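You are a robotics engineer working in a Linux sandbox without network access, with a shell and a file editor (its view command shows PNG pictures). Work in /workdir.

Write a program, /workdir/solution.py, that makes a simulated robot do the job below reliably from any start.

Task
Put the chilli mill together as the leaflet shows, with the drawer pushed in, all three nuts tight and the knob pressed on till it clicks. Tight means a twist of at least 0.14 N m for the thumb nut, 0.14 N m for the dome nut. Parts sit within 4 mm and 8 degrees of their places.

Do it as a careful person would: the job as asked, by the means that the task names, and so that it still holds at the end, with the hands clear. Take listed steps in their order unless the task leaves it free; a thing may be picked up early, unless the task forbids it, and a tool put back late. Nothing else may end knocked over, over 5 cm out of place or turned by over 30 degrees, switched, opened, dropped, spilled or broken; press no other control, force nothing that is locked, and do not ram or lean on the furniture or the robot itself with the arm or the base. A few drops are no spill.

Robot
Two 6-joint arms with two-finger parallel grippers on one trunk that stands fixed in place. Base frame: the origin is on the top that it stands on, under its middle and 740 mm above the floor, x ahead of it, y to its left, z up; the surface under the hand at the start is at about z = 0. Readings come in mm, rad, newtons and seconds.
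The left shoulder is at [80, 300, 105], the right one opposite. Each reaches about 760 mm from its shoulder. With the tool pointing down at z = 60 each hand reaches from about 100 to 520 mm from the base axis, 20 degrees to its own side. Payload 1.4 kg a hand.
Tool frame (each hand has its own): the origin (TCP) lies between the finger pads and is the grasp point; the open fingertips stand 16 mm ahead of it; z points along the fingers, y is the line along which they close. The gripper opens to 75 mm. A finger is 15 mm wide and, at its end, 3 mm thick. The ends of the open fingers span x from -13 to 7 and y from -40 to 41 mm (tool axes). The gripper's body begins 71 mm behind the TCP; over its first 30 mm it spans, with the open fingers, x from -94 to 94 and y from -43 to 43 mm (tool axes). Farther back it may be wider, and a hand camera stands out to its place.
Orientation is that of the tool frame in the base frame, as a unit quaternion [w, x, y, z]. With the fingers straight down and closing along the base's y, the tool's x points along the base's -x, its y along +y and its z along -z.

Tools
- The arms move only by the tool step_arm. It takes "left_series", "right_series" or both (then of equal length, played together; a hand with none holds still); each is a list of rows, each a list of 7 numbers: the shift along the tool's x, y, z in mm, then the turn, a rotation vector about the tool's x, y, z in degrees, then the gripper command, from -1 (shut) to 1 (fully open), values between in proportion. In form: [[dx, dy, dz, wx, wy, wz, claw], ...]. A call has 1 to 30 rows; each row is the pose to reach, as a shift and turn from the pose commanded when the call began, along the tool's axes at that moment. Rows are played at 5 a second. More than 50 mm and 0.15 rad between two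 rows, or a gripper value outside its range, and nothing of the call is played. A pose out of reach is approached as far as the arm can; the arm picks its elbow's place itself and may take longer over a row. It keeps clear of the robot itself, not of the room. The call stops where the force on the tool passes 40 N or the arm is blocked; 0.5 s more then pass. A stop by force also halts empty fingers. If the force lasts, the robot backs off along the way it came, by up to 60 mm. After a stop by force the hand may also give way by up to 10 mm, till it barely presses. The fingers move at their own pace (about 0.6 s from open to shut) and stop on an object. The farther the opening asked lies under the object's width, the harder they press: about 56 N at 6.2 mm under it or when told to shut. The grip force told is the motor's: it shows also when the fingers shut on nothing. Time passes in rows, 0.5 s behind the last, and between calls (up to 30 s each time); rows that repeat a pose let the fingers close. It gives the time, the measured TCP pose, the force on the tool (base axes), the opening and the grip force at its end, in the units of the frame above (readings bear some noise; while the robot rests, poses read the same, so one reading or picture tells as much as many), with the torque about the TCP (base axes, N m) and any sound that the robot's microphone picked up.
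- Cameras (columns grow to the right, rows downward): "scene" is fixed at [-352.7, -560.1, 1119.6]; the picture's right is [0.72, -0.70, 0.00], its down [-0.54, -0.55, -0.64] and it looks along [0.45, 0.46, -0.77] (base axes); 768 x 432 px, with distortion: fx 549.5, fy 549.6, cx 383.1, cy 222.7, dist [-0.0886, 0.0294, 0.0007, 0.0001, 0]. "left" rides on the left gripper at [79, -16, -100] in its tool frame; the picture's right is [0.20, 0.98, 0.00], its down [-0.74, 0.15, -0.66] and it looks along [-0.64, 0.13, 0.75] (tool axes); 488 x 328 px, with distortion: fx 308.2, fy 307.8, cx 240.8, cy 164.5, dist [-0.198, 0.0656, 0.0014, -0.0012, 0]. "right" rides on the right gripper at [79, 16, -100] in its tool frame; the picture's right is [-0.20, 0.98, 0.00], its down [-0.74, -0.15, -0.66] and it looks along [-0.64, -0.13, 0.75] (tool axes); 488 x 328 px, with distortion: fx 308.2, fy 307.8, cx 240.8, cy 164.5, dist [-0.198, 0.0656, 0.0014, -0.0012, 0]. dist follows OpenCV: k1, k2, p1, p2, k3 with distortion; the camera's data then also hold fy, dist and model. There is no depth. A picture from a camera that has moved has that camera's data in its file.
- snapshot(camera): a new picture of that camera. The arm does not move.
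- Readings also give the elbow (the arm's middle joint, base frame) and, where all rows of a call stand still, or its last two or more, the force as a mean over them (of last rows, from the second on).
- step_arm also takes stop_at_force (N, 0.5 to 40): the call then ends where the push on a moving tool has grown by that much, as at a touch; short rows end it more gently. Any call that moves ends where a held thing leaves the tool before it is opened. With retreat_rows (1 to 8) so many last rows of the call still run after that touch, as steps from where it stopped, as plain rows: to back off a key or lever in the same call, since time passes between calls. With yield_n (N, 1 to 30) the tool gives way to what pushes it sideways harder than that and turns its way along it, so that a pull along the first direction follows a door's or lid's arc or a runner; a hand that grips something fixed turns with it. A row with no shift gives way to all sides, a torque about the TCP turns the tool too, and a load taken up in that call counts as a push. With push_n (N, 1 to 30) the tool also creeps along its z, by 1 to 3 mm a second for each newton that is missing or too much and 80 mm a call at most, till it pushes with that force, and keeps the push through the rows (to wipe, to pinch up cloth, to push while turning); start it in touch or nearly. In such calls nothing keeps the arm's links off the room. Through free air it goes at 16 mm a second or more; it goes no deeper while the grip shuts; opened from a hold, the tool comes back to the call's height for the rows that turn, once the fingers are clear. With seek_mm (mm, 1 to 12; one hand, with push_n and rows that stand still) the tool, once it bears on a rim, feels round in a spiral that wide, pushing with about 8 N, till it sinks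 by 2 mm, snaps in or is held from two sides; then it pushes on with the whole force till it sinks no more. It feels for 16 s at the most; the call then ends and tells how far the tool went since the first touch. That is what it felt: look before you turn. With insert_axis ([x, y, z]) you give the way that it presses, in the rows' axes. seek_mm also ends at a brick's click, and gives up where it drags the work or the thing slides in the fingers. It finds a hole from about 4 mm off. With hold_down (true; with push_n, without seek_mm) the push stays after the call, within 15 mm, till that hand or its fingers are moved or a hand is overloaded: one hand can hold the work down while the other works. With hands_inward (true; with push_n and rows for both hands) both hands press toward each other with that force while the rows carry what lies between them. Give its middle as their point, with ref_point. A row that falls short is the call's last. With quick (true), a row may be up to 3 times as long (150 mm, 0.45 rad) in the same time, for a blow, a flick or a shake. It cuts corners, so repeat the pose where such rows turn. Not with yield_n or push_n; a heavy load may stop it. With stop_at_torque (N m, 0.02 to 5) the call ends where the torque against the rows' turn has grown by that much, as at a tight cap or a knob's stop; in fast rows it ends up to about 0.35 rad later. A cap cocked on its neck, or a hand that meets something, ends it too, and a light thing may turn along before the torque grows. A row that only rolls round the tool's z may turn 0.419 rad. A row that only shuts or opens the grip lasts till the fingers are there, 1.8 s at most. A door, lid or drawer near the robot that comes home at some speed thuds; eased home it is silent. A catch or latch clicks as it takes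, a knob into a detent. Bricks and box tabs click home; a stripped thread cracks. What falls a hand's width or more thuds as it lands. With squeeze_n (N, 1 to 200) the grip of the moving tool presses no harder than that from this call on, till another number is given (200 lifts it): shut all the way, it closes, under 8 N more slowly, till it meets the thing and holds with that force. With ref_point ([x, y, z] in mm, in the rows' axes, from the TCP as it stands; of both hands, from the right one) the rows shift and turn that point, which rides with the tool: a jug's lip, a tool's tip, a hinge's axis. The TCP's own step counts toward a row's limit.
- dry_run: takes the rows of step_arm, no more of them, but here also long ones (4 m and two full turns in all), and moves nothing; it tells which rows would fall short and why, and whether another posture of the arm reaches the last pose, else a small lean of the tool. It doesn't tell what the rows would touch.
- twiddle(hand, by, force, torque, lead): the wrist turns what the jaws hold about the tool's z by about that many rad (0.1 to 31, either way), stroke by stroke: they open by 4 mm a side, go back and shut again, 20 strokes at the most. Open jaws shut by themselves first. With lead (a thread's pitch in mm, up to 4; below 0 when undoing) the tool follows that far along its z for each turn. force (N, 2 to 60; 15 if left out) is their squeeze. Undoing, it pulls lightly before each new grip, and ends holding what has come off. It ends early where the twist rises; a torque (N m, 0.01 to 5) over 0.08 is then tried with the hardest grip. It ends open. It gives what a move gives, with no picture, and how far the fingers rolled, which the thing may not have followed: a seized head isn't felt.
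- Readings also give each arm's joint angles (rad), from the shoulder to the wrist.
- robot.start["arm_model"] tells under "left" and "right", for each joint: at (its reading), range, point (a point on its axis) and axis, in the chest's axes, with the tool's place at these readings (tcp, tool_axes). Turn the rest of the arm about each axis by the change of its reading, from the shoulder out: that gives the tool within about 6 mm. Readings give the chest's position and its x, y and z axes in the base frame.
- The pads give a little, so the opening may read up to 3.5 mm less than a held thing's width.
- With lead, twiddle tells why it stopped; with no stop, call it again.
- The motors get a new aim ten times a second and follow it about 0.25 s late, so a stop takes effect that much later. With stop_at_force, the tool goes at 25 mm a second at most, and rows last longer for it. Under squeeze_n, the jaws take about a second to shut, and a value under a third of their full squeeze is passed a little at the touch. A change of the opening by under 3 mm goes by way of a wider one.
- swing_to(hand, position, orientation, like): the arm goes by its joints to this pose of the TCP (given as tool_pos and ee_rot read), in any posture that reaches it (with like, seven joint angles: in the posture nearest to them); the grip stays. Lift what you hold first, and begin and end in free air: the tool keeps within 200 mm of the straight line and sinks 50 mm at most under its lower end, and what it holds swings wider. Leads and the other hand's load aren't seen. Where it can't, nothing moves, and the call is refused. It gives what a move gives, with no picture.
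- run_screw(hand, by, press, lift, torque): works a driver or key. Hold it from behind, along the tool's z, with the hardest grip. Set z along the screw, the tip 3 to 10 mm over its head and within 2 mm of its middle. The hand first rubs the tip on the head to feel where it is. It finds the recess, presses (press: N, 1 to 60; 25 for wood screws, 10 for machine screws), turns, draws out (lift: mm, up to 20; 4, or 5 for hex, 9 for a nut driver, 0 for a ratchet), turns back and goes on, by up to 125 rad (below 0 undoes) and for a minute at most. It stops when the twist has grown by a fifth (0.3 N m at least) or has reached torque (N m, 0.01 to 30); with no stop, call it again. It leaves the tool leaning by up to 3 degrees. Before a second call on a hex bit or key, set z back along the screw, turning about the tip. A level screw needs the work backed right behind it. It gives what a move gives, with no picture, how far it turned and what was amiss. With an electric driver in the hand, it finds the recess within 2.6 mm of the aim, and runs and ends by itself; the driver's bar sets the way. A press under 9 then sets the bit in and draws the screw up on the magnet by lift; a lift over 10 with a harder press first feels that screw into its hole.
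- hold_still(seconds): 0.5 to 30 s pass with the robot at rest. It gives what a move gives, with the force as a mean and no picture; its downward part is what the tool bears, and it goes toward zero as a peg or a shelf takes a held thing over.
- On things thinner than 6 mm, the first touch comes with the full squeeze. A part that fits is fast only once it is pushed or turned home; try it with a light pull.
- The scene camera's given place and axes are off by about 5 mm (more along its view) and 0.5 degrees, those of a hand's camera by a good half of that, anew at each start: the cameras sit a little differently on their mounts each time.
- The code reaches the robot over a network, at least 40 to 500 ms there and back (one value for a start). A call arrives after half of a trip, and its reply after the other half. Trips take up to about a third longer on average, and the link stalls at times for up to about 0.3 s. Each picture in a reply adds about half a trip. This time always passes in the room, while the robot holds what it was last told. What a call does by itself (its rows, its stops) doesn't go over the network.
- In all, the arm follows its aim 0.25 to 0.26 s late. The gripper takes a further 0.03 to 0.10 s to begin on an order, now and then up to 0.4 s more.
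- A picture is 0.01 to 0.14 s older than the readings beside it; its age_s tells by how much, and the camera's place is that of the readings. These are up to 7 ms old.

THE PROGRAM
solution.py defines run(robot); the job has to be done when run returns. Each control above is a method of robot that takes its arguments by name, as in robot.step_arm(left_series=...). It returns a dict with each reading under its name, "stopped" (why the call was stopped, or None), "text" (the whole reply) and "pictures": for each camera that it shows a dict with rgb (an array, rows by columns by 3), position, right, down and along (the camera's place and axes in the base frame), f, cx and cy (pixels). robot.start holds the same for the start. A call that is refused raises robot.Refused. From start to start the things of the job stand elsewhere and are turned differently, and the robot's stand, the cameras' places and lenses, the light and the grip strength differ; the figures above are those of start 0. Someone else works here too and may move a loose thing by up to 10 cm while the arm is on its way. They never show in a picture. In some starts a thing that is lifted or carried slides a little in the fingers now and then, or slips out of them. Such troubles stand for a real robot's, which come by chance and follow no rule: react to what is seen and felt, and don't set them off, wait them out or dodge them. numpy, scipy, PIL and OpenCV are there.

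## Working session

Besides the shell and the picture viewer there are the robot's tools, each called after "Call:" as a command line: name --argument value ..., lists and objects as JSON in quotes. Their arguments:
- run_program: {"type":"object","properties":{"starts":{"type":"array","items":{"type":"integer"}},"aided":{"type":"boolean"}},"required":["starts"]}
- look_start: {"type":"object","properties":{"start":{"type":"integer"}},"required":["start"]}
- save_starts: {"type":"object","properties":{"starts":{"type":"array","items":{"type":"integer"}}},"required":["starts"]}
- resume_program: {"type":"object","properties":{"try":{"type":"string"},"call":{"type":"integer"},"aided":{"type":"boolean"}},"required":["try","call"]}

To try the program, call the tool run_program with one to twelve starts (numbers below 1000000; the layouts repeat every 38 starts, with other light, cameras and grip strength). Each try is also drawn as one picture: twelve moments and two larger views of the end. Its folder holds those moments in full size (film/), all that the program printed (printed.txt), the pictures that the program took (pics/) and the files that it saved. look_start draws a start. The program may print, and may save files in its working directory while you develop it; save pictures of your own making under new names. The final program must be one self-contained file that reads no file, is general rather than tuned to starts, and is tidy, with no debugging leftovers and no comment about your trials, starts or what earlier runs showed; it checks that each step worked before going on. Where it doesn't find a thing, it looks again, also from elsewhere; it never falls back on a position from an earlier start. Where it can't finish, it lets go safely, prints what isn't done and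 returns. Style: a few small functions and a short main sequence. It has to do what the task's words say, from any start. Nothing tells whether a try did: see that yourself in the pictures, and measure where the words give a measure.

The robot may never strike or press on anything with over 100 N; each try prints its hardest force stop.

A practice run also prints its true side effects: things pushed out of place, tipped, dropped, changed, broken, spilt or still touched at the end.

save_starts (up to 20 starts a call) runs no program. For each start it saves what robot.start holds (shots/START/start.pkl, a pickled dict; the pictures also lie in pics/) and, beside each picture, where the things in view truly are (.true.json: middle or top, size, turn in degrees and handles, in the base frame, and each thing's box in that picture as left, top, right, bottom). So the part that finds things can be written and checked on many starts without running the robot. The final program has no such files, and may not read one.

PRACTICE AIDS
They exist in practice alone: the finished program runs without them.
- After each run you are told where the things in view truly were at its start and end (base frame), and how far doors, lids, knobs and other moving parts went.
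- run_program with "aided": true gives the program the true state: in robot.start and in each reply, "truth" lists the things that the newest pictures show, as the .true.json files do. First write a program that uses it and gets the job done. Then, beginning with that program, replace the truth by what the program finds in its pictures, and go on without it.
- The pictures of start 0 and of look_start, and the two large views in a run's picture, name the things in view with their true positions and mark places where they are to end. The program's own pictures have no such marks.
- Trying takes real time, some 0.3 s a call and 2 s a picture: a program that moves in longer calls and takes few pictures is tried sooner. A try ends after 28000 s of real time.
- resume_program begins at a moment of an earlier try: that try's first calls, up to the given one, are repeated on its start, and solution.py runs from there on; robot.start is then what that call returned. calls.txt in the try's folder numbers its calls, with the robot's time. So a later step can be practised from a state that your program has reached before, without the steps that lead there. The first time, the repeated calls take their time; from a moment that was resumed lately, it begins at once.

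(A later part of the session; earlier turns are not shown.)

View /tmp/a.png

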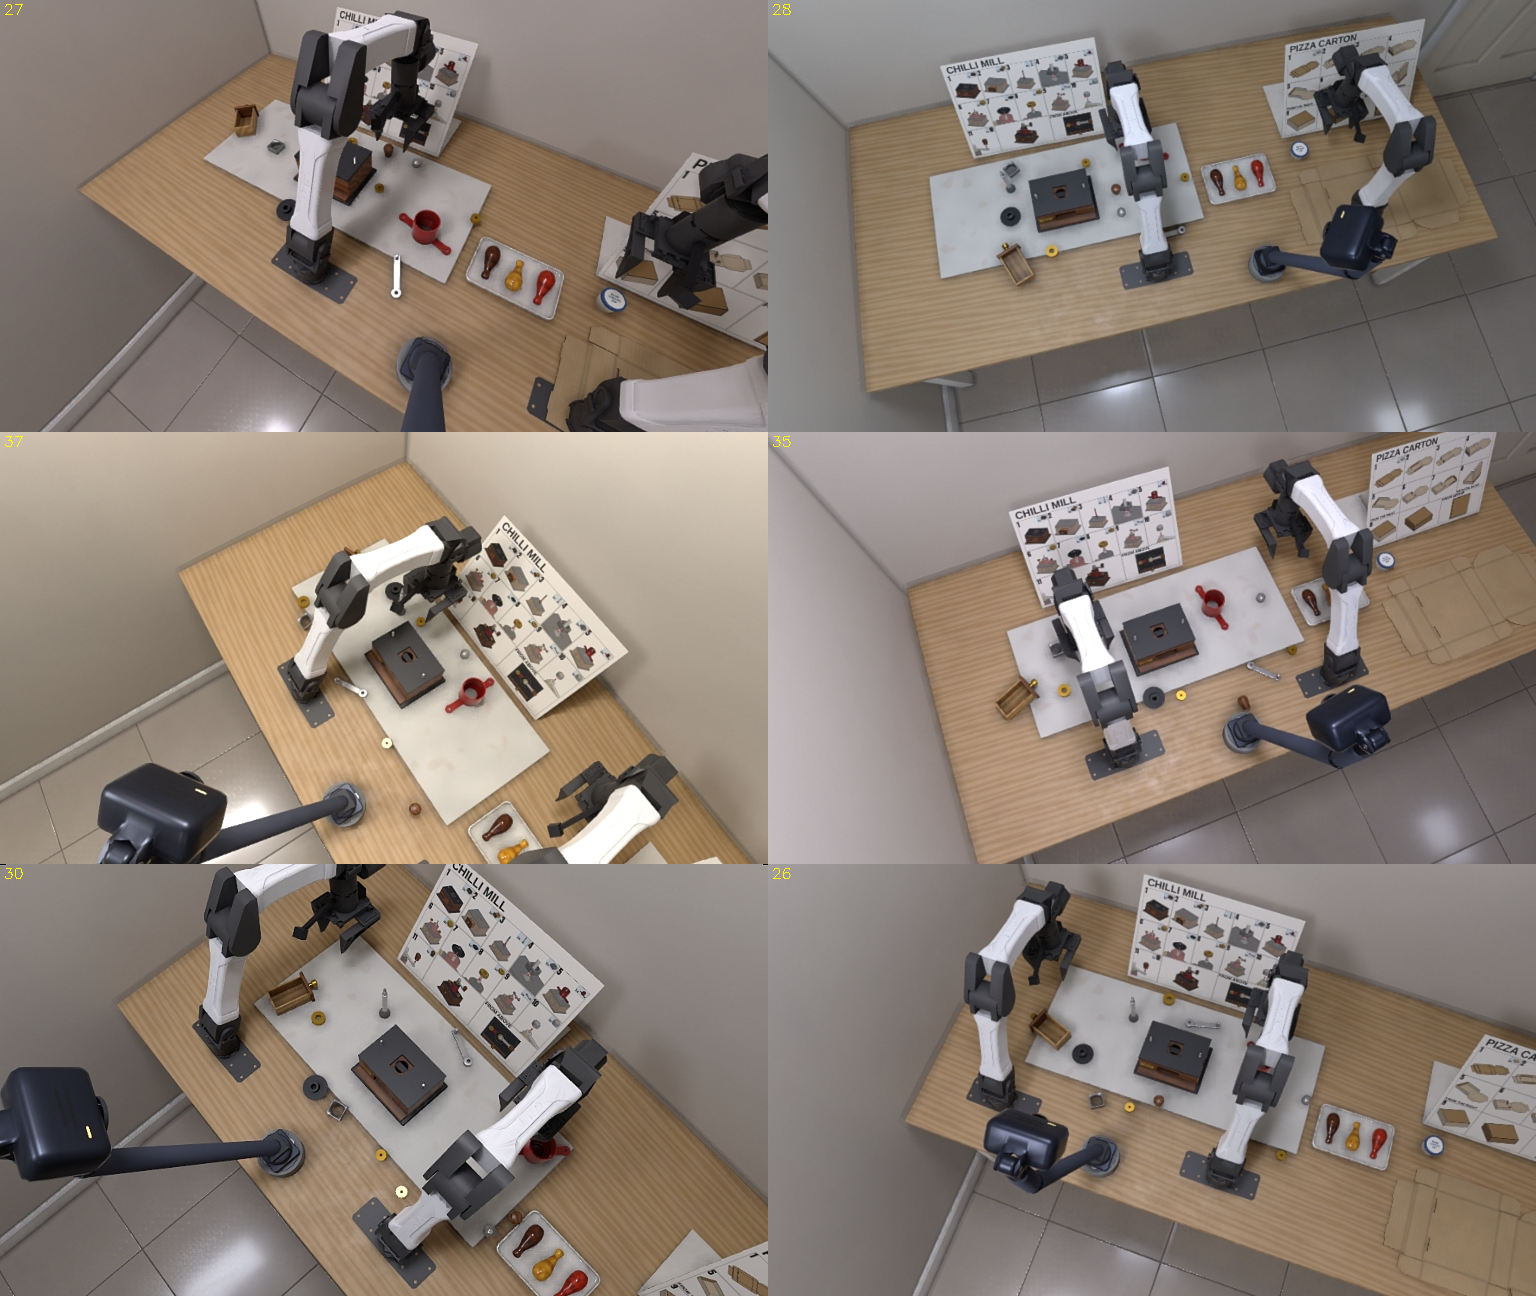

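```bash
cd /workdir; ls -la . dev runs; wc -l dev/*.py; cat dev/kin.py dev/rec.py dev/mont.py
```

```text
.:
total 32
drwxr-xr-x  7 agent agent 4096 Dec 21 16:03 .
drwxr-xr-x 22 root  root  4096 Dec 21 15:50 ..
drwxr-xr-x  3 agent agent 4096 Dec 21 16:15 dev
drwxr-xr-x  2 agent agent 4096 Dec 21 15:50 pics
drwxr-xr-x  7 agent agent 4096 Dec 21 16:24 runs
drwxr-xr-x 40 agent agent 4096 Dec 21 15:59 shots
-rw-r--r--  1 agent agent 1955 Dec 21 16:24 solution.py
drwxr-xr-x  3 agent agent 4096 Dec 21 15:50 start0

dev:
total 32
drwxr-xr-x 3 agent agent 4096 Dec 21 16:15 .
drwxr-xr-x 7 agent agent 4096 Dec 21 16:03 ..
drwxr-xr-x 2 agent agent 4096 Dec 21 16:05 __pycache__
-rw-r--r-- 1 agent agent 3616 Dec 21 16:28 bundle.py
-rw-r--r-- 1 agent agent 3855 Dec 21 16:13 eng.py
-rw-r--r-- 1 agent agent 2213 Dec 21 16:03 kin.py
-rw-r--r-- 1 agent agent  719 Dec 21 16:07 mont.py
-rw-r--r-- 1 agent agent  701 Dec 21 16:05 rec.py

runs:
total 28
drwxr-xr-x 7 agent agent 4096 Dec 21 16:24 .
drwxr-xr-x 7 agent agent 4096 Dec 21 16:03 ..
drwxr-xr-x 4 agent agent 4096 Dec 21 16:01 003_start0
drwxr-xr-x 4 agent agent 4096 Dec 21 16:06 004_start3
drwxr-xr-x 4 agent agent 4096 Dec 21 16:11 005_start3
drwxr-xr-x 4 agent agent 4096 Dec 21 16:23 006_start3
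drwxr-xr-x 4 agent agent 4096 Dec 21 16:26 007_start3
   65 dev/bundle.py
   67 dev/eng.py
   48 dev/kin.py
   11 dev/mont.py
   20 dev/rec.py
  211 total
import numpy as np
from scipy.spatial.transform import Rotation as Rot
J=[0,1,3,4,5,6]
def rot(v):
    v=np.asarray(v,float); a=np.linalg.norm(v)
    if a<1e-12: return np.eye(3)
    x,y,z=v/a; K=np.array([[0,-z,y],[z,0,-x],[-y,x,0]])
    return np.eye(3)+np.sin(a)*K+(1-np.cos(a))*K@K
def rvec(R): return Rot.from_matrix(R).as_rotvec()
def T(R=np.eye(3),p=(0,0,0)):
    M=np.eye(4); M[:3,:3]=R; M[:3,3]=p; return M
inv=np.linalg.inv
def quat(R):
    q=Rot.from_matrix(R).as_quat(); return [float(q[3]),float(q[0]),float(q[1]),float(q[2])]
def unquat(q): return Rot.from_quat([q[1],q[2],q[3],q[0]]).as_matrix()
class Kin:
    def __init__(s,start,side):
        m=start['arm_model'][side]; c=np.array(start['chest position'])
        s.at=np.array(m['at'])[J]; s.rng=np.array(m['range'])[J]
        s.pt=np.array(m['point'])[J]+c; s.ax=np.array(m['axis'])[J]; s.ax/=np.linalg.norm(s.ax,axis=1)[:,None]
        s.home=T(Rot.from_matrix(np.array(m['tool_axes']).T).as_matrix(),np.array(m['tcp'])+c)
    def fk(s,q,jac=False):
        M=np.eye(4); A=[];P=[]
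        for i in range(6):
            A.append(M[:3,:3]@s.ax[i]);P.append(M[:3,:3]@s.pt[i]+M[:3,3])
            R=rot(s.ax[i]*(q[i]-s.at[i])); M=M@T(R,s.pt[i]-R@s.pt[i])
        M=M@s.home
        if not jac: return M
        A=np.array(A);P=np.array(P)
        return M,np.vstack([np.cross(A,M[:3,3]-P).T,A.T])
    def ik(s,G,q0=None,clip=False):
        if q0 is None:
            q0=s.at.copy(); d=G[:2,3]-s.pt[0,:2]; q0[0]=np.arctan2(d[1],d[0])*s.ax[0,2]
            x=-G[:3,0]; a=(np.arctan2(x[1],x[0])-np.arctan2(d[1],d[0])+np.pi)%(2*np.pi)-np.pi
            q0[5]=a*s.ax[5,2]
        q=np.array(q0,float)
        for it in range(60):
            M,Jc=s.fk(q,True)
            e=np.r_[G[:3,3]-M[:3,3],200*rvec(G[:3,:3]@M[:3,:3].T)]; Jc[3:]*=200
            if np.linalg.norm(e)<1e-2: return q
            dq=np.linalg.solve(Jc.T@Jc+20*np.eye(6),Jc.T@e)
            q+=dq/max(1,np.abs(dq).max()/0.3)
        return None
    def margin(s,q):
        return -9 if q is None else min((q-s.rng[:,0]).min(),(s.rng[:,1]-q).min())
DOWN=np.diag([-1.,1,-1])
def tool(p,yaw=0,tilt=0):
    return T(rot([0,0,np.radians(yaw)])@rot([0,-np.radians(tilt),0])@DOWN,p)
import pickle,time,os
import numpy as np
class Rec:
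    """records every call (dev only)"""
    def __init__(s,robot,path='log.pkl'):
        s._r=robot; s.start=robot.start; s.Refused=robot.Refused; s._f=open(path,'wb'); s._put('start',{},robot.start,0)
    def _put(s,n,k,r,dt):
        pickle.dump((n,k,r,dt),s._f); s._f.flush()
    def __getattr__(s,n):
        f=getattr(s._r,n)
        def g(**k):
            t=time.monotonic(); r=f(**k); s._put(n,k,r,time.monotonic()-t); return r
        return g
def load(p):
    out=[]
    if os.path.isdir(p): p+='/log.pkl'
    with open(p,'rb') as f:
        while True:
            try: out.append(pickle.load(f))
            except EOFError: return out
import cv2,numpy as np
def montage(ims,cols,path,scale=1,flip=True,labels=None):
    out=[]
    for i,im in enumerate(ims):
        im=np.ascontiguousarray(im[::-1,::-1,::-1] if flip else im[:,:,::-1])
        if scale!=1: im=cv2.resize(im,None,fx=scale,fy=scale,interpolation=cv2.INTER_CUBIC if scale>1 else cv2.INTER_AREA)
        cv2.putText(im,str(labels[i] if labels else i),(3,14),0,0.5,(0,255,255),1); out.append(im)
    h=max(o.shape[0] for o in out); w=max(o.shape[1] for o in out)
    out=[cv2.copyMakeBorder(o,0,h-o.shape[0],0,w-o.shape[1],0) for o in out]
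    while len(out)%cols: out.append(np.zeros_like(out[0]))
    cv2.imwrite(path,np.vstack([np.hstack(out[i:i+cols]) for i in range(0,len(out),cols)]))
```

```bash
cd /workdir; cat dev/eng.py dev/bundle.py; cat /tmp/case.py /tmp/parts.py /tmp/tab.py
```

```text
import numpy as np, cv2
from kin import *
def unit(v): return v/np.maximum(np.linalg.norm(v,axis=-1,keepdims=True),1e-9)
def apply(M,p): return p@M[:3,:3].T+M[:3,3]
def lathe(profile,at=(0,0,0),n=32,phase=0.):
    a=(np.arange(n)+phase)*2*np.pi/n; k=1.003 if n>8 else 1/np.cos(np.pi/n)
    return np.array([np.c_[k*r*np.cos(a),k*r*np.sin(a),np.full(n,z)] for r,z in profile])+at
def rects(rows):
    return np.array([[(x0,y0,z),(x1,y0,z),(x1,y1,z),(x0,y1,z)] for x0,x1,y0,y1,z in rows],float)
def box(x0,x1,y0,y1,z0,z1):
    x,y=(x0+x1)/2,(y0+y1)/2
    return rects([(x,x,y,y,z0),(x0,x1,y0,y1,z0),(x0,x1,y0,y1,z1),(x,x,y,y,z1)])
def along_x(s): return s[...,[2,0,1]]
class Shape:
    def __init__(s,*solids,step=2.,counts=None):
        Q=[];E=[]
        for r in solids:
            nx=np.roll(r,-1,1); q=np.stack([r[:-1],nx[:-1],nx[1:],r[1:]],2)
            n=unit(np.cross(q[:,:,2]-q[:,:,0],q[:,:,3]-q[:,:,1]))
            Q.append(q.reshape(-1,4,3))
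            E.append(np.stack([r[:-1],r[1:],n,np.roll(n,1,1)],2).reshape(-1,4,3))
            E.append(np.stack([r[1:-1],nx[1:-1],n[:-1],n[1:]],2).reshape(-1,4,3))
        s.quads=np.concatenate(Q); a,b,n1,n2=np.concatenate(E).transpose(1,0,2)
        if counts is None:
            counts=np.ceil(np.linalg.norm(b-a,axis=1)/step-1e-3).astype(int)*((n1*n2).sum(1)<0.9999)
        s.counts=counts
        i=np.repeat(np.arange(len(a)),counts); t=(np.arange(len(i))-(np.cumsum(counts)-counts)[i]+.5)/counts[i]
        s.p=a[i]+t[:,None]*(b-a)[i]; s.t=unit(b-a)[i]; s.n1=n1[i]; s.n2=n2[i]; s.crease=(s.n1*s.n2).sum(1)<0.8
    def outline(s,eye):
        v=unit(eye-s.p); f1=(s.n1*v).sum(1); f2=(s.n2*v).sum(1)
        rim=(f1>0)!=(f2>0)
        i=np.flatnonzero(rim|(s.crease&(f1>0.05)&(f2>0.05)))
        return i[~hidden(s.p[i]-eye,s.quads-eye)],rim
def hidden(p,quads,gap=0.7):
    """p, quads relative to the eye"""
    n=np.cross(quads[:,2]-quads[:,0],quads[:,3]-quads[:,1]); d=(n*quads[:,0]).sum(1)
    f=d<-1e-6; quads,n,d=quads[f],n[f],d[f]
    r=np.linalg.norm(p,axis=1); u=p/r[:,None]
    hit=(u@n.T)*(r-gap)[:,None]<d
    for k in range(4): hit&=u@np.cross(quads[:,k],quads[:,(k+1)%4]).T<=1e-9
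    return hit.any(1)
class View:
    def __init__(s,pic):
        s.rgb=np.ascontiguousarray(pic['rgb']); s.f=np.array([pic['f'],pic['fy']]); s.c=np.array([pic['cx'],pic['cy']]); s.dist=np.array(pic['dist'],float)
        s.pose=T(Rot.from_matrix(np.c_[pic['right'],pic['down'],pic['along']]).as_matrix(),pic['position'])
        s.img=cv2.GaussianBlur(s.rgb.astype(np.float32),(0,0),0.6)
        s.size=np.array(s.rgb.shape[1::-1])
    def project(s,p):
        xy=p[...,:2]/np.maximum(p[...,2:],1.); x,y=xy[...,0],xy[...,1]; r=np.minimum(x*x+y*y,2.); k1,k2,p1,p2,k3=s.dist
        g=1+r*(k1+r*(k2+r*k3))
        return np.stack([x*g+2*p1*x*y+p2*(r+2*x*x),y*g+2*p2*x*y+p1*(r+2*y*y)],-1)*s.f+s.c
    def ray(s,uv):
        K=np.array([[s.f[0],0,s.c[0]],[0,s.f[1],s.c[1]],[0,0,1]])
        xy=cv2.undistortPointsIter(np.array(uv,float).reshape(-1,1,2),K,s.dist,None,None,(3,30,1e-9))[:,0]
        return np.c_[xy,np.ones(len(xy))]
    def inside(s,uv,m=3): return ((uv>m)&(uv<s.size-1-m)).all(-1)
    def sample(s,uv,img=None):
        return cv2.remap(s.img if img is None else img,uv.astype(np.float32),None,cv2.INTER_CUBIC,borderMode=cv2.BORDER_REPLICATE)
    def edges(s,uv,nrm,reach):
        """strength of the edge along each normal"""
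        off=np.arange(-reach-1,reach+1.01,.5); tan=nrm[:,::-1]*[1,-1]
        c=sum(s.sample(uv[:,None]+off[:,None]*nrm[:,None]+k*tan[:,None]) for k in(-1,0,1))/3
        g=np.linalg.norm(c[:,2:]-c[:,:-2],axis=2); lum=c[:,1:-1].mean(2)
        off=off[1:-1]; a,b,d=g[:,:-2],g[:,1:-1],g[:,2:]
        peak=(b>=a)&(b>d)
        pos=off[1:-1]+np.clip(.25*(a-d)/np.minimum(a-2*b+d,-1e-6),-.25,.25)
        return pos,np.where(peak,b/np.sqrt(lum[:,1:-1]+15),0)
import sys,glob,pickle; sys.path.insert(0,'/workdir/dev')
from rec import *; from mont import *; from eng import *
np.set_printoptions(precision=2,suppress=True,linewidth=170)
def views(*runs):
    V=[]
    for run in runs:
        last=None
        for n,k,r,dt in load(run):
            if 'left_tool_pos' in r:
                last=r; lastk=k
            if n!='start':
              for s,p in r.get('pictures',{}).items():
                v=View(p); v.side=s; v.r=last; v.k=lastk; V.append(v)
    return V
def finger_masks(V):
    for s in('left','right'):
        S=np.array([v.rgb.mean(2) for v in V if v.side==s]); m=(np.percentile(S,90,axis=0)<120).astype(np.uint8)
        n,lab=cv2.connectedComponents(m); m=np.isin(lab,[l for l in np.unique(lab[-3]) if l]).astype(np.uint8)
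        m=cv2.dilate(m,np.ones((9,9)))
        for v in V:
            if v.side==s: v.mask=m
def twist(x): return T(rot(x[:3]/100),x[3:6])
def visible(v,shape,M,others=()):
    """M: shape -> camera"""
    eye=inv(M)[:3,3]; i,rim=shape.outline(eye); p=apply(M,shape.p[i]); uv=v.project(p)
    ok=v.inside(uv)&(p[:,2]>20); i,p,uv=i[ok],p[ok],uv[ok]
    if hasattr(v,'mask'):
        ok=v.mask[uv[:,1].round().astype(int),uv[:,0].round().astype(int)]==0; i,p,uv=i[ok],p[ok],uv[ok]
    for q in others:
        ok=~hidden(p,q); i,p,uv=i[ok],p[ok],uv[ok]
    t=unit(v.project(p+.1*shape.t[i]@M[:3,:3].T)-uv)
    return i,uv,t[:,::-1]*[1,-1]
def match(v,uv,n,sig):
    pos,g=v.edges(uv,n,int(np.ceil(2.5*sig+.5)))
    w=np.minimum(g,3)*np.exp(-.5*(pos/(1.3*sig))**2); j=w.argmax(1); k=np.arange(len(j))
    return pos[k,j],np.minimum(g[k,j]/1.5,1)**2
def draw(v,items,crop=None,k=1,gamma=.7):
    im=(255*(v.rgb/255.)**gamma).astype(np.uint8); o=np.zeros(2)
    if crop is not None:
        c,h=crop; o=np.clip(np.round(c-h),0,v.size-2*h).astype(int); im=im[o[1]:o[1]+2*h,o[0]:o[0]+2*h]
    im=cv2.resize(im,None,fx=k,fy=k,interpolation=cv2.INTER_CUBIC)
    for uv in items:
        for p in ((uv-o+.5)*k-.5).round().astype(int):
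            if 0<=p[0]<im.shape[1] and 0<=p[1]<im.shape[0]: im[p[1],p[0]]=(0,255,0)
    return im
def bundle(make,par,obs,groups,sigs,prior,parw=.05,keep=None):
    """obs: dicts v,M(shape->cam),g(group),arg ; each group has one camera-frame twist"""
    x=np.array(list(par.values()),float); x0=x.copy(); G=lambda x:type('g',(),dict(zip(par,x))); D=np.zeros((groups,6)); n0=len(x)
    for sig in sigs:
        N=n0+6*groups; H=np.zeros((N,N)); b=np.zeros(N); cache={}
        for o in obs:
            a=o.get('arg')
            if a not in cache:
                S=make(G(x),a,None); cache[a]=S,[(make(G(x+e*.001),a,S.counts).p-S.p)/.001 for e in np.eye(n0)]
            S,dS=cache[a]; v=o['v']; M=twist(D[o['g']])@o['M']; i,uv,n=visible(v,S,M)
            if keep is not None: k=keep(S.p[i]); i,uv,n=i[k],uv[k],n[k]
            if len(i)==0: continue
            d,w=match(v,uv,n,sig); p=apply(M,S.p[i])
            Gp=np.stack([((v.project(p+e*.01)-uv)*n).sum(1)/.01 for e in np.eye(3)],1)
            Jm=np.zeros((len(i),N)); Jm[:,n0+6*o['g']:][:,:6]=np.c_[np.cross(p,Gp)/100,Gp]
            Jm[:,:n0]=np.stack([((q[i]@M[:3,:3].T)*Gp).sum(1) for q in dS],1)
            w=w/(1+(d/sig)**2)/sig**2/4; H+=Jm.T*w@Jm; b+=Jm.T@(w*d); o['q']=(len(w),round(w.sum()*sig**2*4/len(w),2),round(np.sqrt((w*d*d).sum()/max(w.sum(),1e-9)),2)); o['uv']=uv; o['fit']=M
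        P=np.r_[np.ones(n0)*parw*(1 if sig<2.1 else 1e4),np.tile(1/np.array(prior)**2,groups)]
        dx=np.linalg.solve(H+np.diag(P),b-P*np.r_[x-x0,D.ravel()]); x+=dx[:n0]; D+=dx[n0:].reshape(-1,6)
    return dict(zip(par,x.round(2).tolist())),D
import sys; sys.path.insert(0,'/workdir/dev')
from bundle import *
V=views('/workdir/runs/004_start3','/workdir/runs/005_start3'); finger_masks(V)
par=dict(tx0=-49.4,tx1=61.2,ty=81,tz=88,tz0=81,px=6,pw=18.4,oy=29.5,oz0=30,oz1=67.4,bx0=-49.3,bx1=59.6,by=79.8,lx=-68.4,pz=18,sy=67,sz=108,sr=3,hr=15.5,fx0=-70,fx1=70,fy=90,sx=6)
def case(x,counts=None):
    g=type('g',(),dict(zip(par,x)))
    plate=rects([(g.bx0+.1,g.bx1-.1,-g.by+.1,g.by-.1,g.tz0),(g.tx0,g.tx1,-g.ty,g.ty,g.tz0),(g.tx0,g.tx1,-g.ty,g.ty,g.tz),(g.px-g.pw,g.px+g.pw,-g.pw,g.pw,g.tz),(g.px-g.pw,g.px+g.pw,-g.pw,g.pw,g.tz0),(g.px-1,g.px+1,-1,1,g.tz0)])
    body=along_x(rects([(-g.oy,g.oy,g.oz0,g.oz1,g.bx0+60),(-g.oy,g.oy,g.oz0,g.oz1,g.bx0),(-g.by,g.by,g.oz0-.01,g.tz0-.01,g.bx0),(-g.by,g.by,g.oz0-.01,g.tz0-.01,g.bx1),(0,0,50,50,g.bx1)]))
    base=box(g.lx,g.bx1,-g.by,g.by,g.pz,g.oz0)
    foot=rects([(g.fx0+d,g.fx1-d,-g.fy+d,g.fy-d,z) for d,z in[(9,10),(3,10),(.9,10.9),(0,13),(0,g.pz-3),(.9,g.pz-.9),(3,g.pz),(20,g.pz)]])
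    studs=[lathe([(g.sr+1,g.tz),(g.sr,g.tz),(g.sr,g.sz-1),(g.sr-1,g.sz),(0,g.sz)],(g.sx,s*g.sy,0),16) for s in(1,-1)]
    hole=lathe([(g.hr+1,g.tz0+.02),(g.hr,g.tz0+.02),(g.hr,g.tz0-.5)],(g.px,0,0))
    board=rects([(-135,185,-380,380,0),(-135,185,-380,380,10),(0,0,0,0,10)])
    return Shape(plate,body,base,foot,*studs,hole,board,step=3,counts=counts)
if __name__=='__main__':
    x=np.array(list(par.values()),float); W=T(p=[310,10,0]); S=case(x)
    use=[]
    for k,v in enumerate(V):
        # coarse: image shift search, then edges
        M=inv(v.pose)@W; i,uv,n=visible(v,S,M); top=(S.p[i,2]>75).sum()
        if top<45: continue
        best=None; rng=np.random.default_rng(0)
        for tr in range(8):
            M=twist(rng.normal(0,1,6)*[2,2,2,2,2,2]*(tr>0))@inv(v.pose)@W; M0=inv(v.pose)@W
            for sig in(10,8,6,4,3,2,1.5,1,1):
                i,uv,n=visible(v,S,M); d,w=match(v,uv,n,sig); p=apply(M,S.p[i])
                Jm=np.stack([((v.project(apply(twist(e*.01),p))-uv)*n).sum(1)/.01 for e in np.eye(6)],1)
                w=w/(1+(d/sig)**2); D=M@inv(M0); x0=np.r_[rvec(D[:3,:3])*100,D[:3,3]]
                M=twist(np.linalg.solve(Jm.T*w@Jm+np.eye(6)*.05*sig**2,Jm.T@(w*d)-x0*.05*sig**2))@M
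            if best is None or w.sum()>best[0]: best=(w.sum(),M,len(w))
        v.M=best[1]; use.append(k)
    for it,sig in enumerate((2,1.5,1.2,1,.8,.7,.6,.6,.5,.5)):
        S=case(x); dS=[(case(x+e*.001,S.counts).p-S.p)/.001 for e in np.eye(len(x))]
        N=len(x)+6*len(use); H=np.zeros((N,N)); b=np.zeros(N); rs=[]
        for a,k in enumerate(use):
            v=V[k]; M=v.M; i,uv,n=visible(v,S,M); d,w=match(v,uv,n,sig); p=apply(M,S.p[i])
            G=np.stack([((v.project(p+e*.01)-uv)*n).sum(1)/.01 for e in np.eye(3)],1)
            Jm=np.zeros((len(i),N)); Jm[:,len(x)+6*a:len(x)+6*a+6]=np.c_[np.cross(p,G)/100,G]
            Jm[:,:len(x)]=np.stack([((q[i]@M[:3,:3].T)*G).sum(1) for q in dS],1)
            w=w/(1+(d/sig)**2); H+=Jm.T*w@Jm; b+=Jm.T@(w*d); v.q=(len(w),w.sum(),np.sqrt((w*d*d).sum()/w.sum())); v.uv=uv
        dx=np.linalg.solve(H+np.eye(N)*.05,b); x+=dx[:len(x)]
        for a,k in enumerate(use): V[k].M=twist(dx[len(x)+6*a:][:6])@V[k].M
    print(dict(zip(par,x.round(2).tolist())))
    out={}
    for k in use:
        v=V[k]; C=W@inv(v.M); D=inv(v.pose)@C; tl=T(unquat(v.r[v.side+'_ee_rot']),v.r[v.side+'_tool_pos']); tt=C@inv(v.pose)@tl
        print(k,v.side,np.array(v.q),'tcp err',tt[:3,3]-tl[:3,3],'rot(tool)',np.degrees(rvec(tl[:3,:3].T@tt[:3,:3])),'q',np.array(v.r[v.side+'_joint angles'])[J]); out[k]=(C,v.q)
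    pickle.dump(out,open('/tmp/cams.pkl','wb'))
    montage([draw(V[k],[V[k].uv],k=1) for k in use[::3]][:12],3,'/tmp/a.png',labels=use[::3])
import sys; sys.path.insert(0,'/workdir/dev')
from bundle import *
from scipy.optimize import least_squares
V=views('/workdir/runs/004_start3','/workdir/runs/005_start3'); finger_masks(V); cams=pickle.load(open('/tmp/cams.pkl','rb'))
st=load('/workdir/runs/004_start3')[0][2]
for s in('left','right'):
    k=Kin(st,s); mt=inv(k.home)@View(st['pictures'][s]).pose; W=[(i,v) for i,v in enumerate(V) if v.side==s]
    for i,v in W: v.q=k.ik(v.pose@inv(mt),np.array(v.r[s+'_joint angles'])[J]); v.good=i in cams and cams[i][1][2]<.4 and i not in(60,44,34)
    def pred(v,x): return T(p=x[18:21])@k.fk(v.q+(x[:6]+x[12:18]*k.fk(v.q,True)[1][2]/300)/1000)@twist(x[6:12])@mt
    def res(x):
        o=[]
        for i,v in W:
            if v.good: e=mt@inv(pred(v,x))@cams[i][0]@inv(mt); o.append(np.r_[e[:3,3],rvec(e[:3,:3])*150])
        return np.r_[np.ravel(o),x[:6]/60,x[6:9]/.8,x[9:12]/4,x[12:18]/30,x[18:]/3]
    r=least_squares(res,np.zeros(21)); print(r.x,r.fun[:-21].reshape(-1,6).std(0))
    for i,v in W: v.C=cams[i][0] if v.good else pred(v,r.x)
def at(x,y,z,yaw,off=(0,0,0)): return T(rot([0,0,np.radians(yaw+90)]),(x,y,z))@T(p=off)
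def tube(p,**k): return lathe([*p,p[0]],**k)
def drawer(g,a,c):
    tray=rects([(40,40,0,0,0),(0,g.L,-g.w,g.w,0),(0,g.L,-g.w,g.w,g.h),(.1,g.L-g.t,g.t-g.w,g.w-g.t,g.h),(.1,g.L-g.t,g.t-g.w,g.w-g.t,g.f),(40,40,0,0,g.f)])
    knob=along_x(lathe([(0,g.k0),(g.kr-2,g.k0),(g.kr,g.k0+2),(g.kr,g.k1),(g.sr,g.k1),(g.sr,-g.ft)],n=20))+[0,0,g.kz]
    return Shape(tray,box(-g.ft,0,-g.fw,g.fw,0,g.fh),knob,counts=c)
M=dict(
 drawer=(drawer,dict(L=88,w=28,h=36,t=4,f=4,ft=8,fw=33,fh=42,k0=-31,k1=-19,kr=9,sr=4.5,kz=20),[(at(356,293,10,-19,(-28.5,0,0)),(23,24,25,26,27,30))]),
 spindle=(lambda g,a,c:Shape(lathe([(0,0),(g.R,0),(g.R,g.z0),(g.r1,g.z1),(g.r,g.z1),(g.r,g.z2-.6),(g.r-.6,g.z2),(0,g.z2)]),lathe([(g.hx,g.z2),(g.hx,g.z3),(0,g.z3)],n=6,phase=.5*int(sys.argv[2])),lathe([(g.tr,g.z3),(g.tr,g.z4-1),(g.tr-1,g.z4),(0,g.z4)],n=16),counts=c,step=1),dict(R=14,z0=3,r1=7,z1=20,r=6,z2=100,hx=4.5,z3=110,tr=3,z4=122),[(at(395,155,10,-90),(1,2,8,15,18,23,24,26,28,29,30,31,32))]),
 ring=(lambda g,a,c:Shape(box(-g.w,g.w,-g.w,g.w,0,g.h),lathe([(g.r+1,g.h+.02),(g.r,g.h+.02),(g.r,g.h-.5)]),counts=c,step=1),dict(w=18,h=18,r=16),[(at(426,21,10,124),(3,6,28,31,43,44,47,59,60))]),
 hopper=(lambda g,a,c:Shape(lathe([(0,0),(g.R0,0),(g.R,g.h),(g.r,g.h),(g.r-1,25),(0,25)]),box(-g.w,g.w,-g.e+5,g.e-5,0,g.t-.01),*[tube([(g.hr,0),(g.er,0),(g.er,g.t),(g.hr,g.t)],at=(0,s*g.e,0),n=20) for s in(1,-1)],counts=c,step=1.5),dict(R0=28.5,R=29.5,h=58,r=26.5,w=8,e=66.5,t=4,hr=3.8,er=10.5),[(at(413,-183,10,-13),(1,2,3,8,12,15,18,45,46,47,48,49,53))]),
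 lid=(lambda g,a,c:Shape(tube([(g.r,0),(26,0),(26,g.z0),(g.R,g.z0),(g.R,g.z1),(g.hr,g.z2),(g.hr,g.h),(g.r,g.h)]),counts=c,step=1),dict(r=6.4,z0=4,R=29.5,z1=7,z2=7.5,hr=12,h=21),[(at(136,112,0,91),(34,35,36,39))]),
 spacer=(lambda g,a,c:Shape(tube([(g.r,0),(g.R,0),(g.R,g.h),(g.r,g.h)]),counts=c,step=1),dict(r=6.5,R=17,h=11),[(at(445,148,10,170),(0,1,21,23,24,26,33))]),
 crank=(lambda g,a,c:Shape(lathe([(0,0),(g.R,0),(g.R,g.h),(0,g.h)]),lathe([(g.hx+1,g.h+.02),(g.hx,g.h+.02),(g.hx,g.h-.5)],n=6),box(-g.w,g.w,-g.L,-5,.01,g.t),lathe([(g.pr+1,g.t+.01),(g.pr,g.t+.01),(g.pr,g.ph-1),(g.pr-1,g.ph),(0,g.ph)],(0,-g.py,0),16),counts=c,step=1),dict(R=11.5,h=10,hx=4.8,w=7,L=84.5,t=5,pr=4,ph=26,py=77),[(at(240,-268,10,-57,(0,36.5,0)),(50,51,52,53,54))]),
 nut=(lambda g,a,c:Shape(tube([(g.r,0),(g.b,0),(g.b,g.z),(g.R,g.z),(g.R,g.h),(g.r,g.h)]),counts=c,step=1),dict(r=3,b=8,z=3.5,R=12.5,h=15),[(at(188,11,10,0),(35,36,40,41,42,55,56)),(at(438,-76,10,0),(45,47,48,49,59))]),
 dome=(lambda g,a,c:Shape(lathe([(0,0),(g.R,0),(g.R,g.z),(g.r1,g.z1),(g.r,g.h),(0,g.h)]),counts=c,step=1),dict(R=12.5,z=12,r1=9.5,z1=17,r=4.5,h=20),[(at(142,-85,0,0),(3,6,35,36,41,55,56))]),
 knob=(lambda g,a,c:Shape(lathe([(0,0),(g.r0,0),(g.r1,12),(g.r2,23),(g.R,g.z),(g.r,g.h-1),(0,g.h)]),counts=c,step=1),dict(r0=9.5,r1=11,r2=14,R=14.5,z=29,r=9,h=36),[(at(402,-328,10,0),(46,48,53,57,58))]))
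ims=[];lab=[]
for name in sys.argv[1].split(','):
    make,par,inst=M[name]; obs=[]; S=make(type('g',(),par),None,None)
    for P,ids in inst:
        for i in ids:
            v=V[i]; M0=inv(v.C)@P; j,uv,n=visible(v,S,M0)
            if len(j)<10: continue
            gx=cv2.Sobel(v.img,-1,1,0);gy=cv2.Sobel(v.img,-1,0,1); best=[]
            for du in range(-9,10):
                for dv in range(-9,10):
                    u=np.clip((uv+[du,dv]).round().astype(int),0,v.size-1); a,b=gx[u[:,1],u[:,0]],gy[u[:,1],u[:,0]]
                    best.append(((((a*n[:,:1]+b*n[:,1:])**2).sum(1)/((a*a+b*b).sum(1)+600)).mean()-(du*du+dv*dv)*4e-4,du,dv))
            _,du,dv=max(best); obs.append(dict(v=v,M=T(p=np.array([du,dv,0])*M0[2,3]/300)@M0,g=len(obs),i=i))
    p,D=bundle(make,par,obs,len(obs),(3,2.5,2,2,1.5,1.5,1,1,1,.7,.7,.7),[.5,.5,.5,2,2,1.5],parw=.5)
    print(name,p,'\n',[(o['i'],*map(float,o['q'][1:]),round(float(d[5]),1)) for o,d in zip(obs,D)])
    for o in sorted(obs,key=lambda o:o['M'][2,3])[:2]:
        h=int(min(np.ptp(o['uv'],axis=0).max()/2+10,160)); ims.append(draw(o['v'],[o['uv']],((o['uv'].max(0)+o['uv'].min(0))/2,h),150/h)); lab.append(o['i'])
montage(ims,5,'/tmp/a.png',labels=lab)
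import json,glob,sys,collections
A=collections.defaultdict(list)
for s in range(38):
    T={}
    for f in glob.glob(f'shots/{s}/pics/*.true.json'):
        for t in json.load(open(f))['things']: T[t['name']]=t
    for n in T: A[n].append((s,T[n]))
for n in sorted(A):
    print('==',n,len(A[n]),A[n][0][1]['size'])
    if 'drum' in n or 'dish' in n: continue
    print('; '.join(f"{s}:{int(t['centre'][0])},{int(t['centre'][1])},{int(t['centre'][2])} y{int(t['yaw'])}"+(f" T{t['tilt']}" if t['tilt'] else '') for s,t in A[n]))
```

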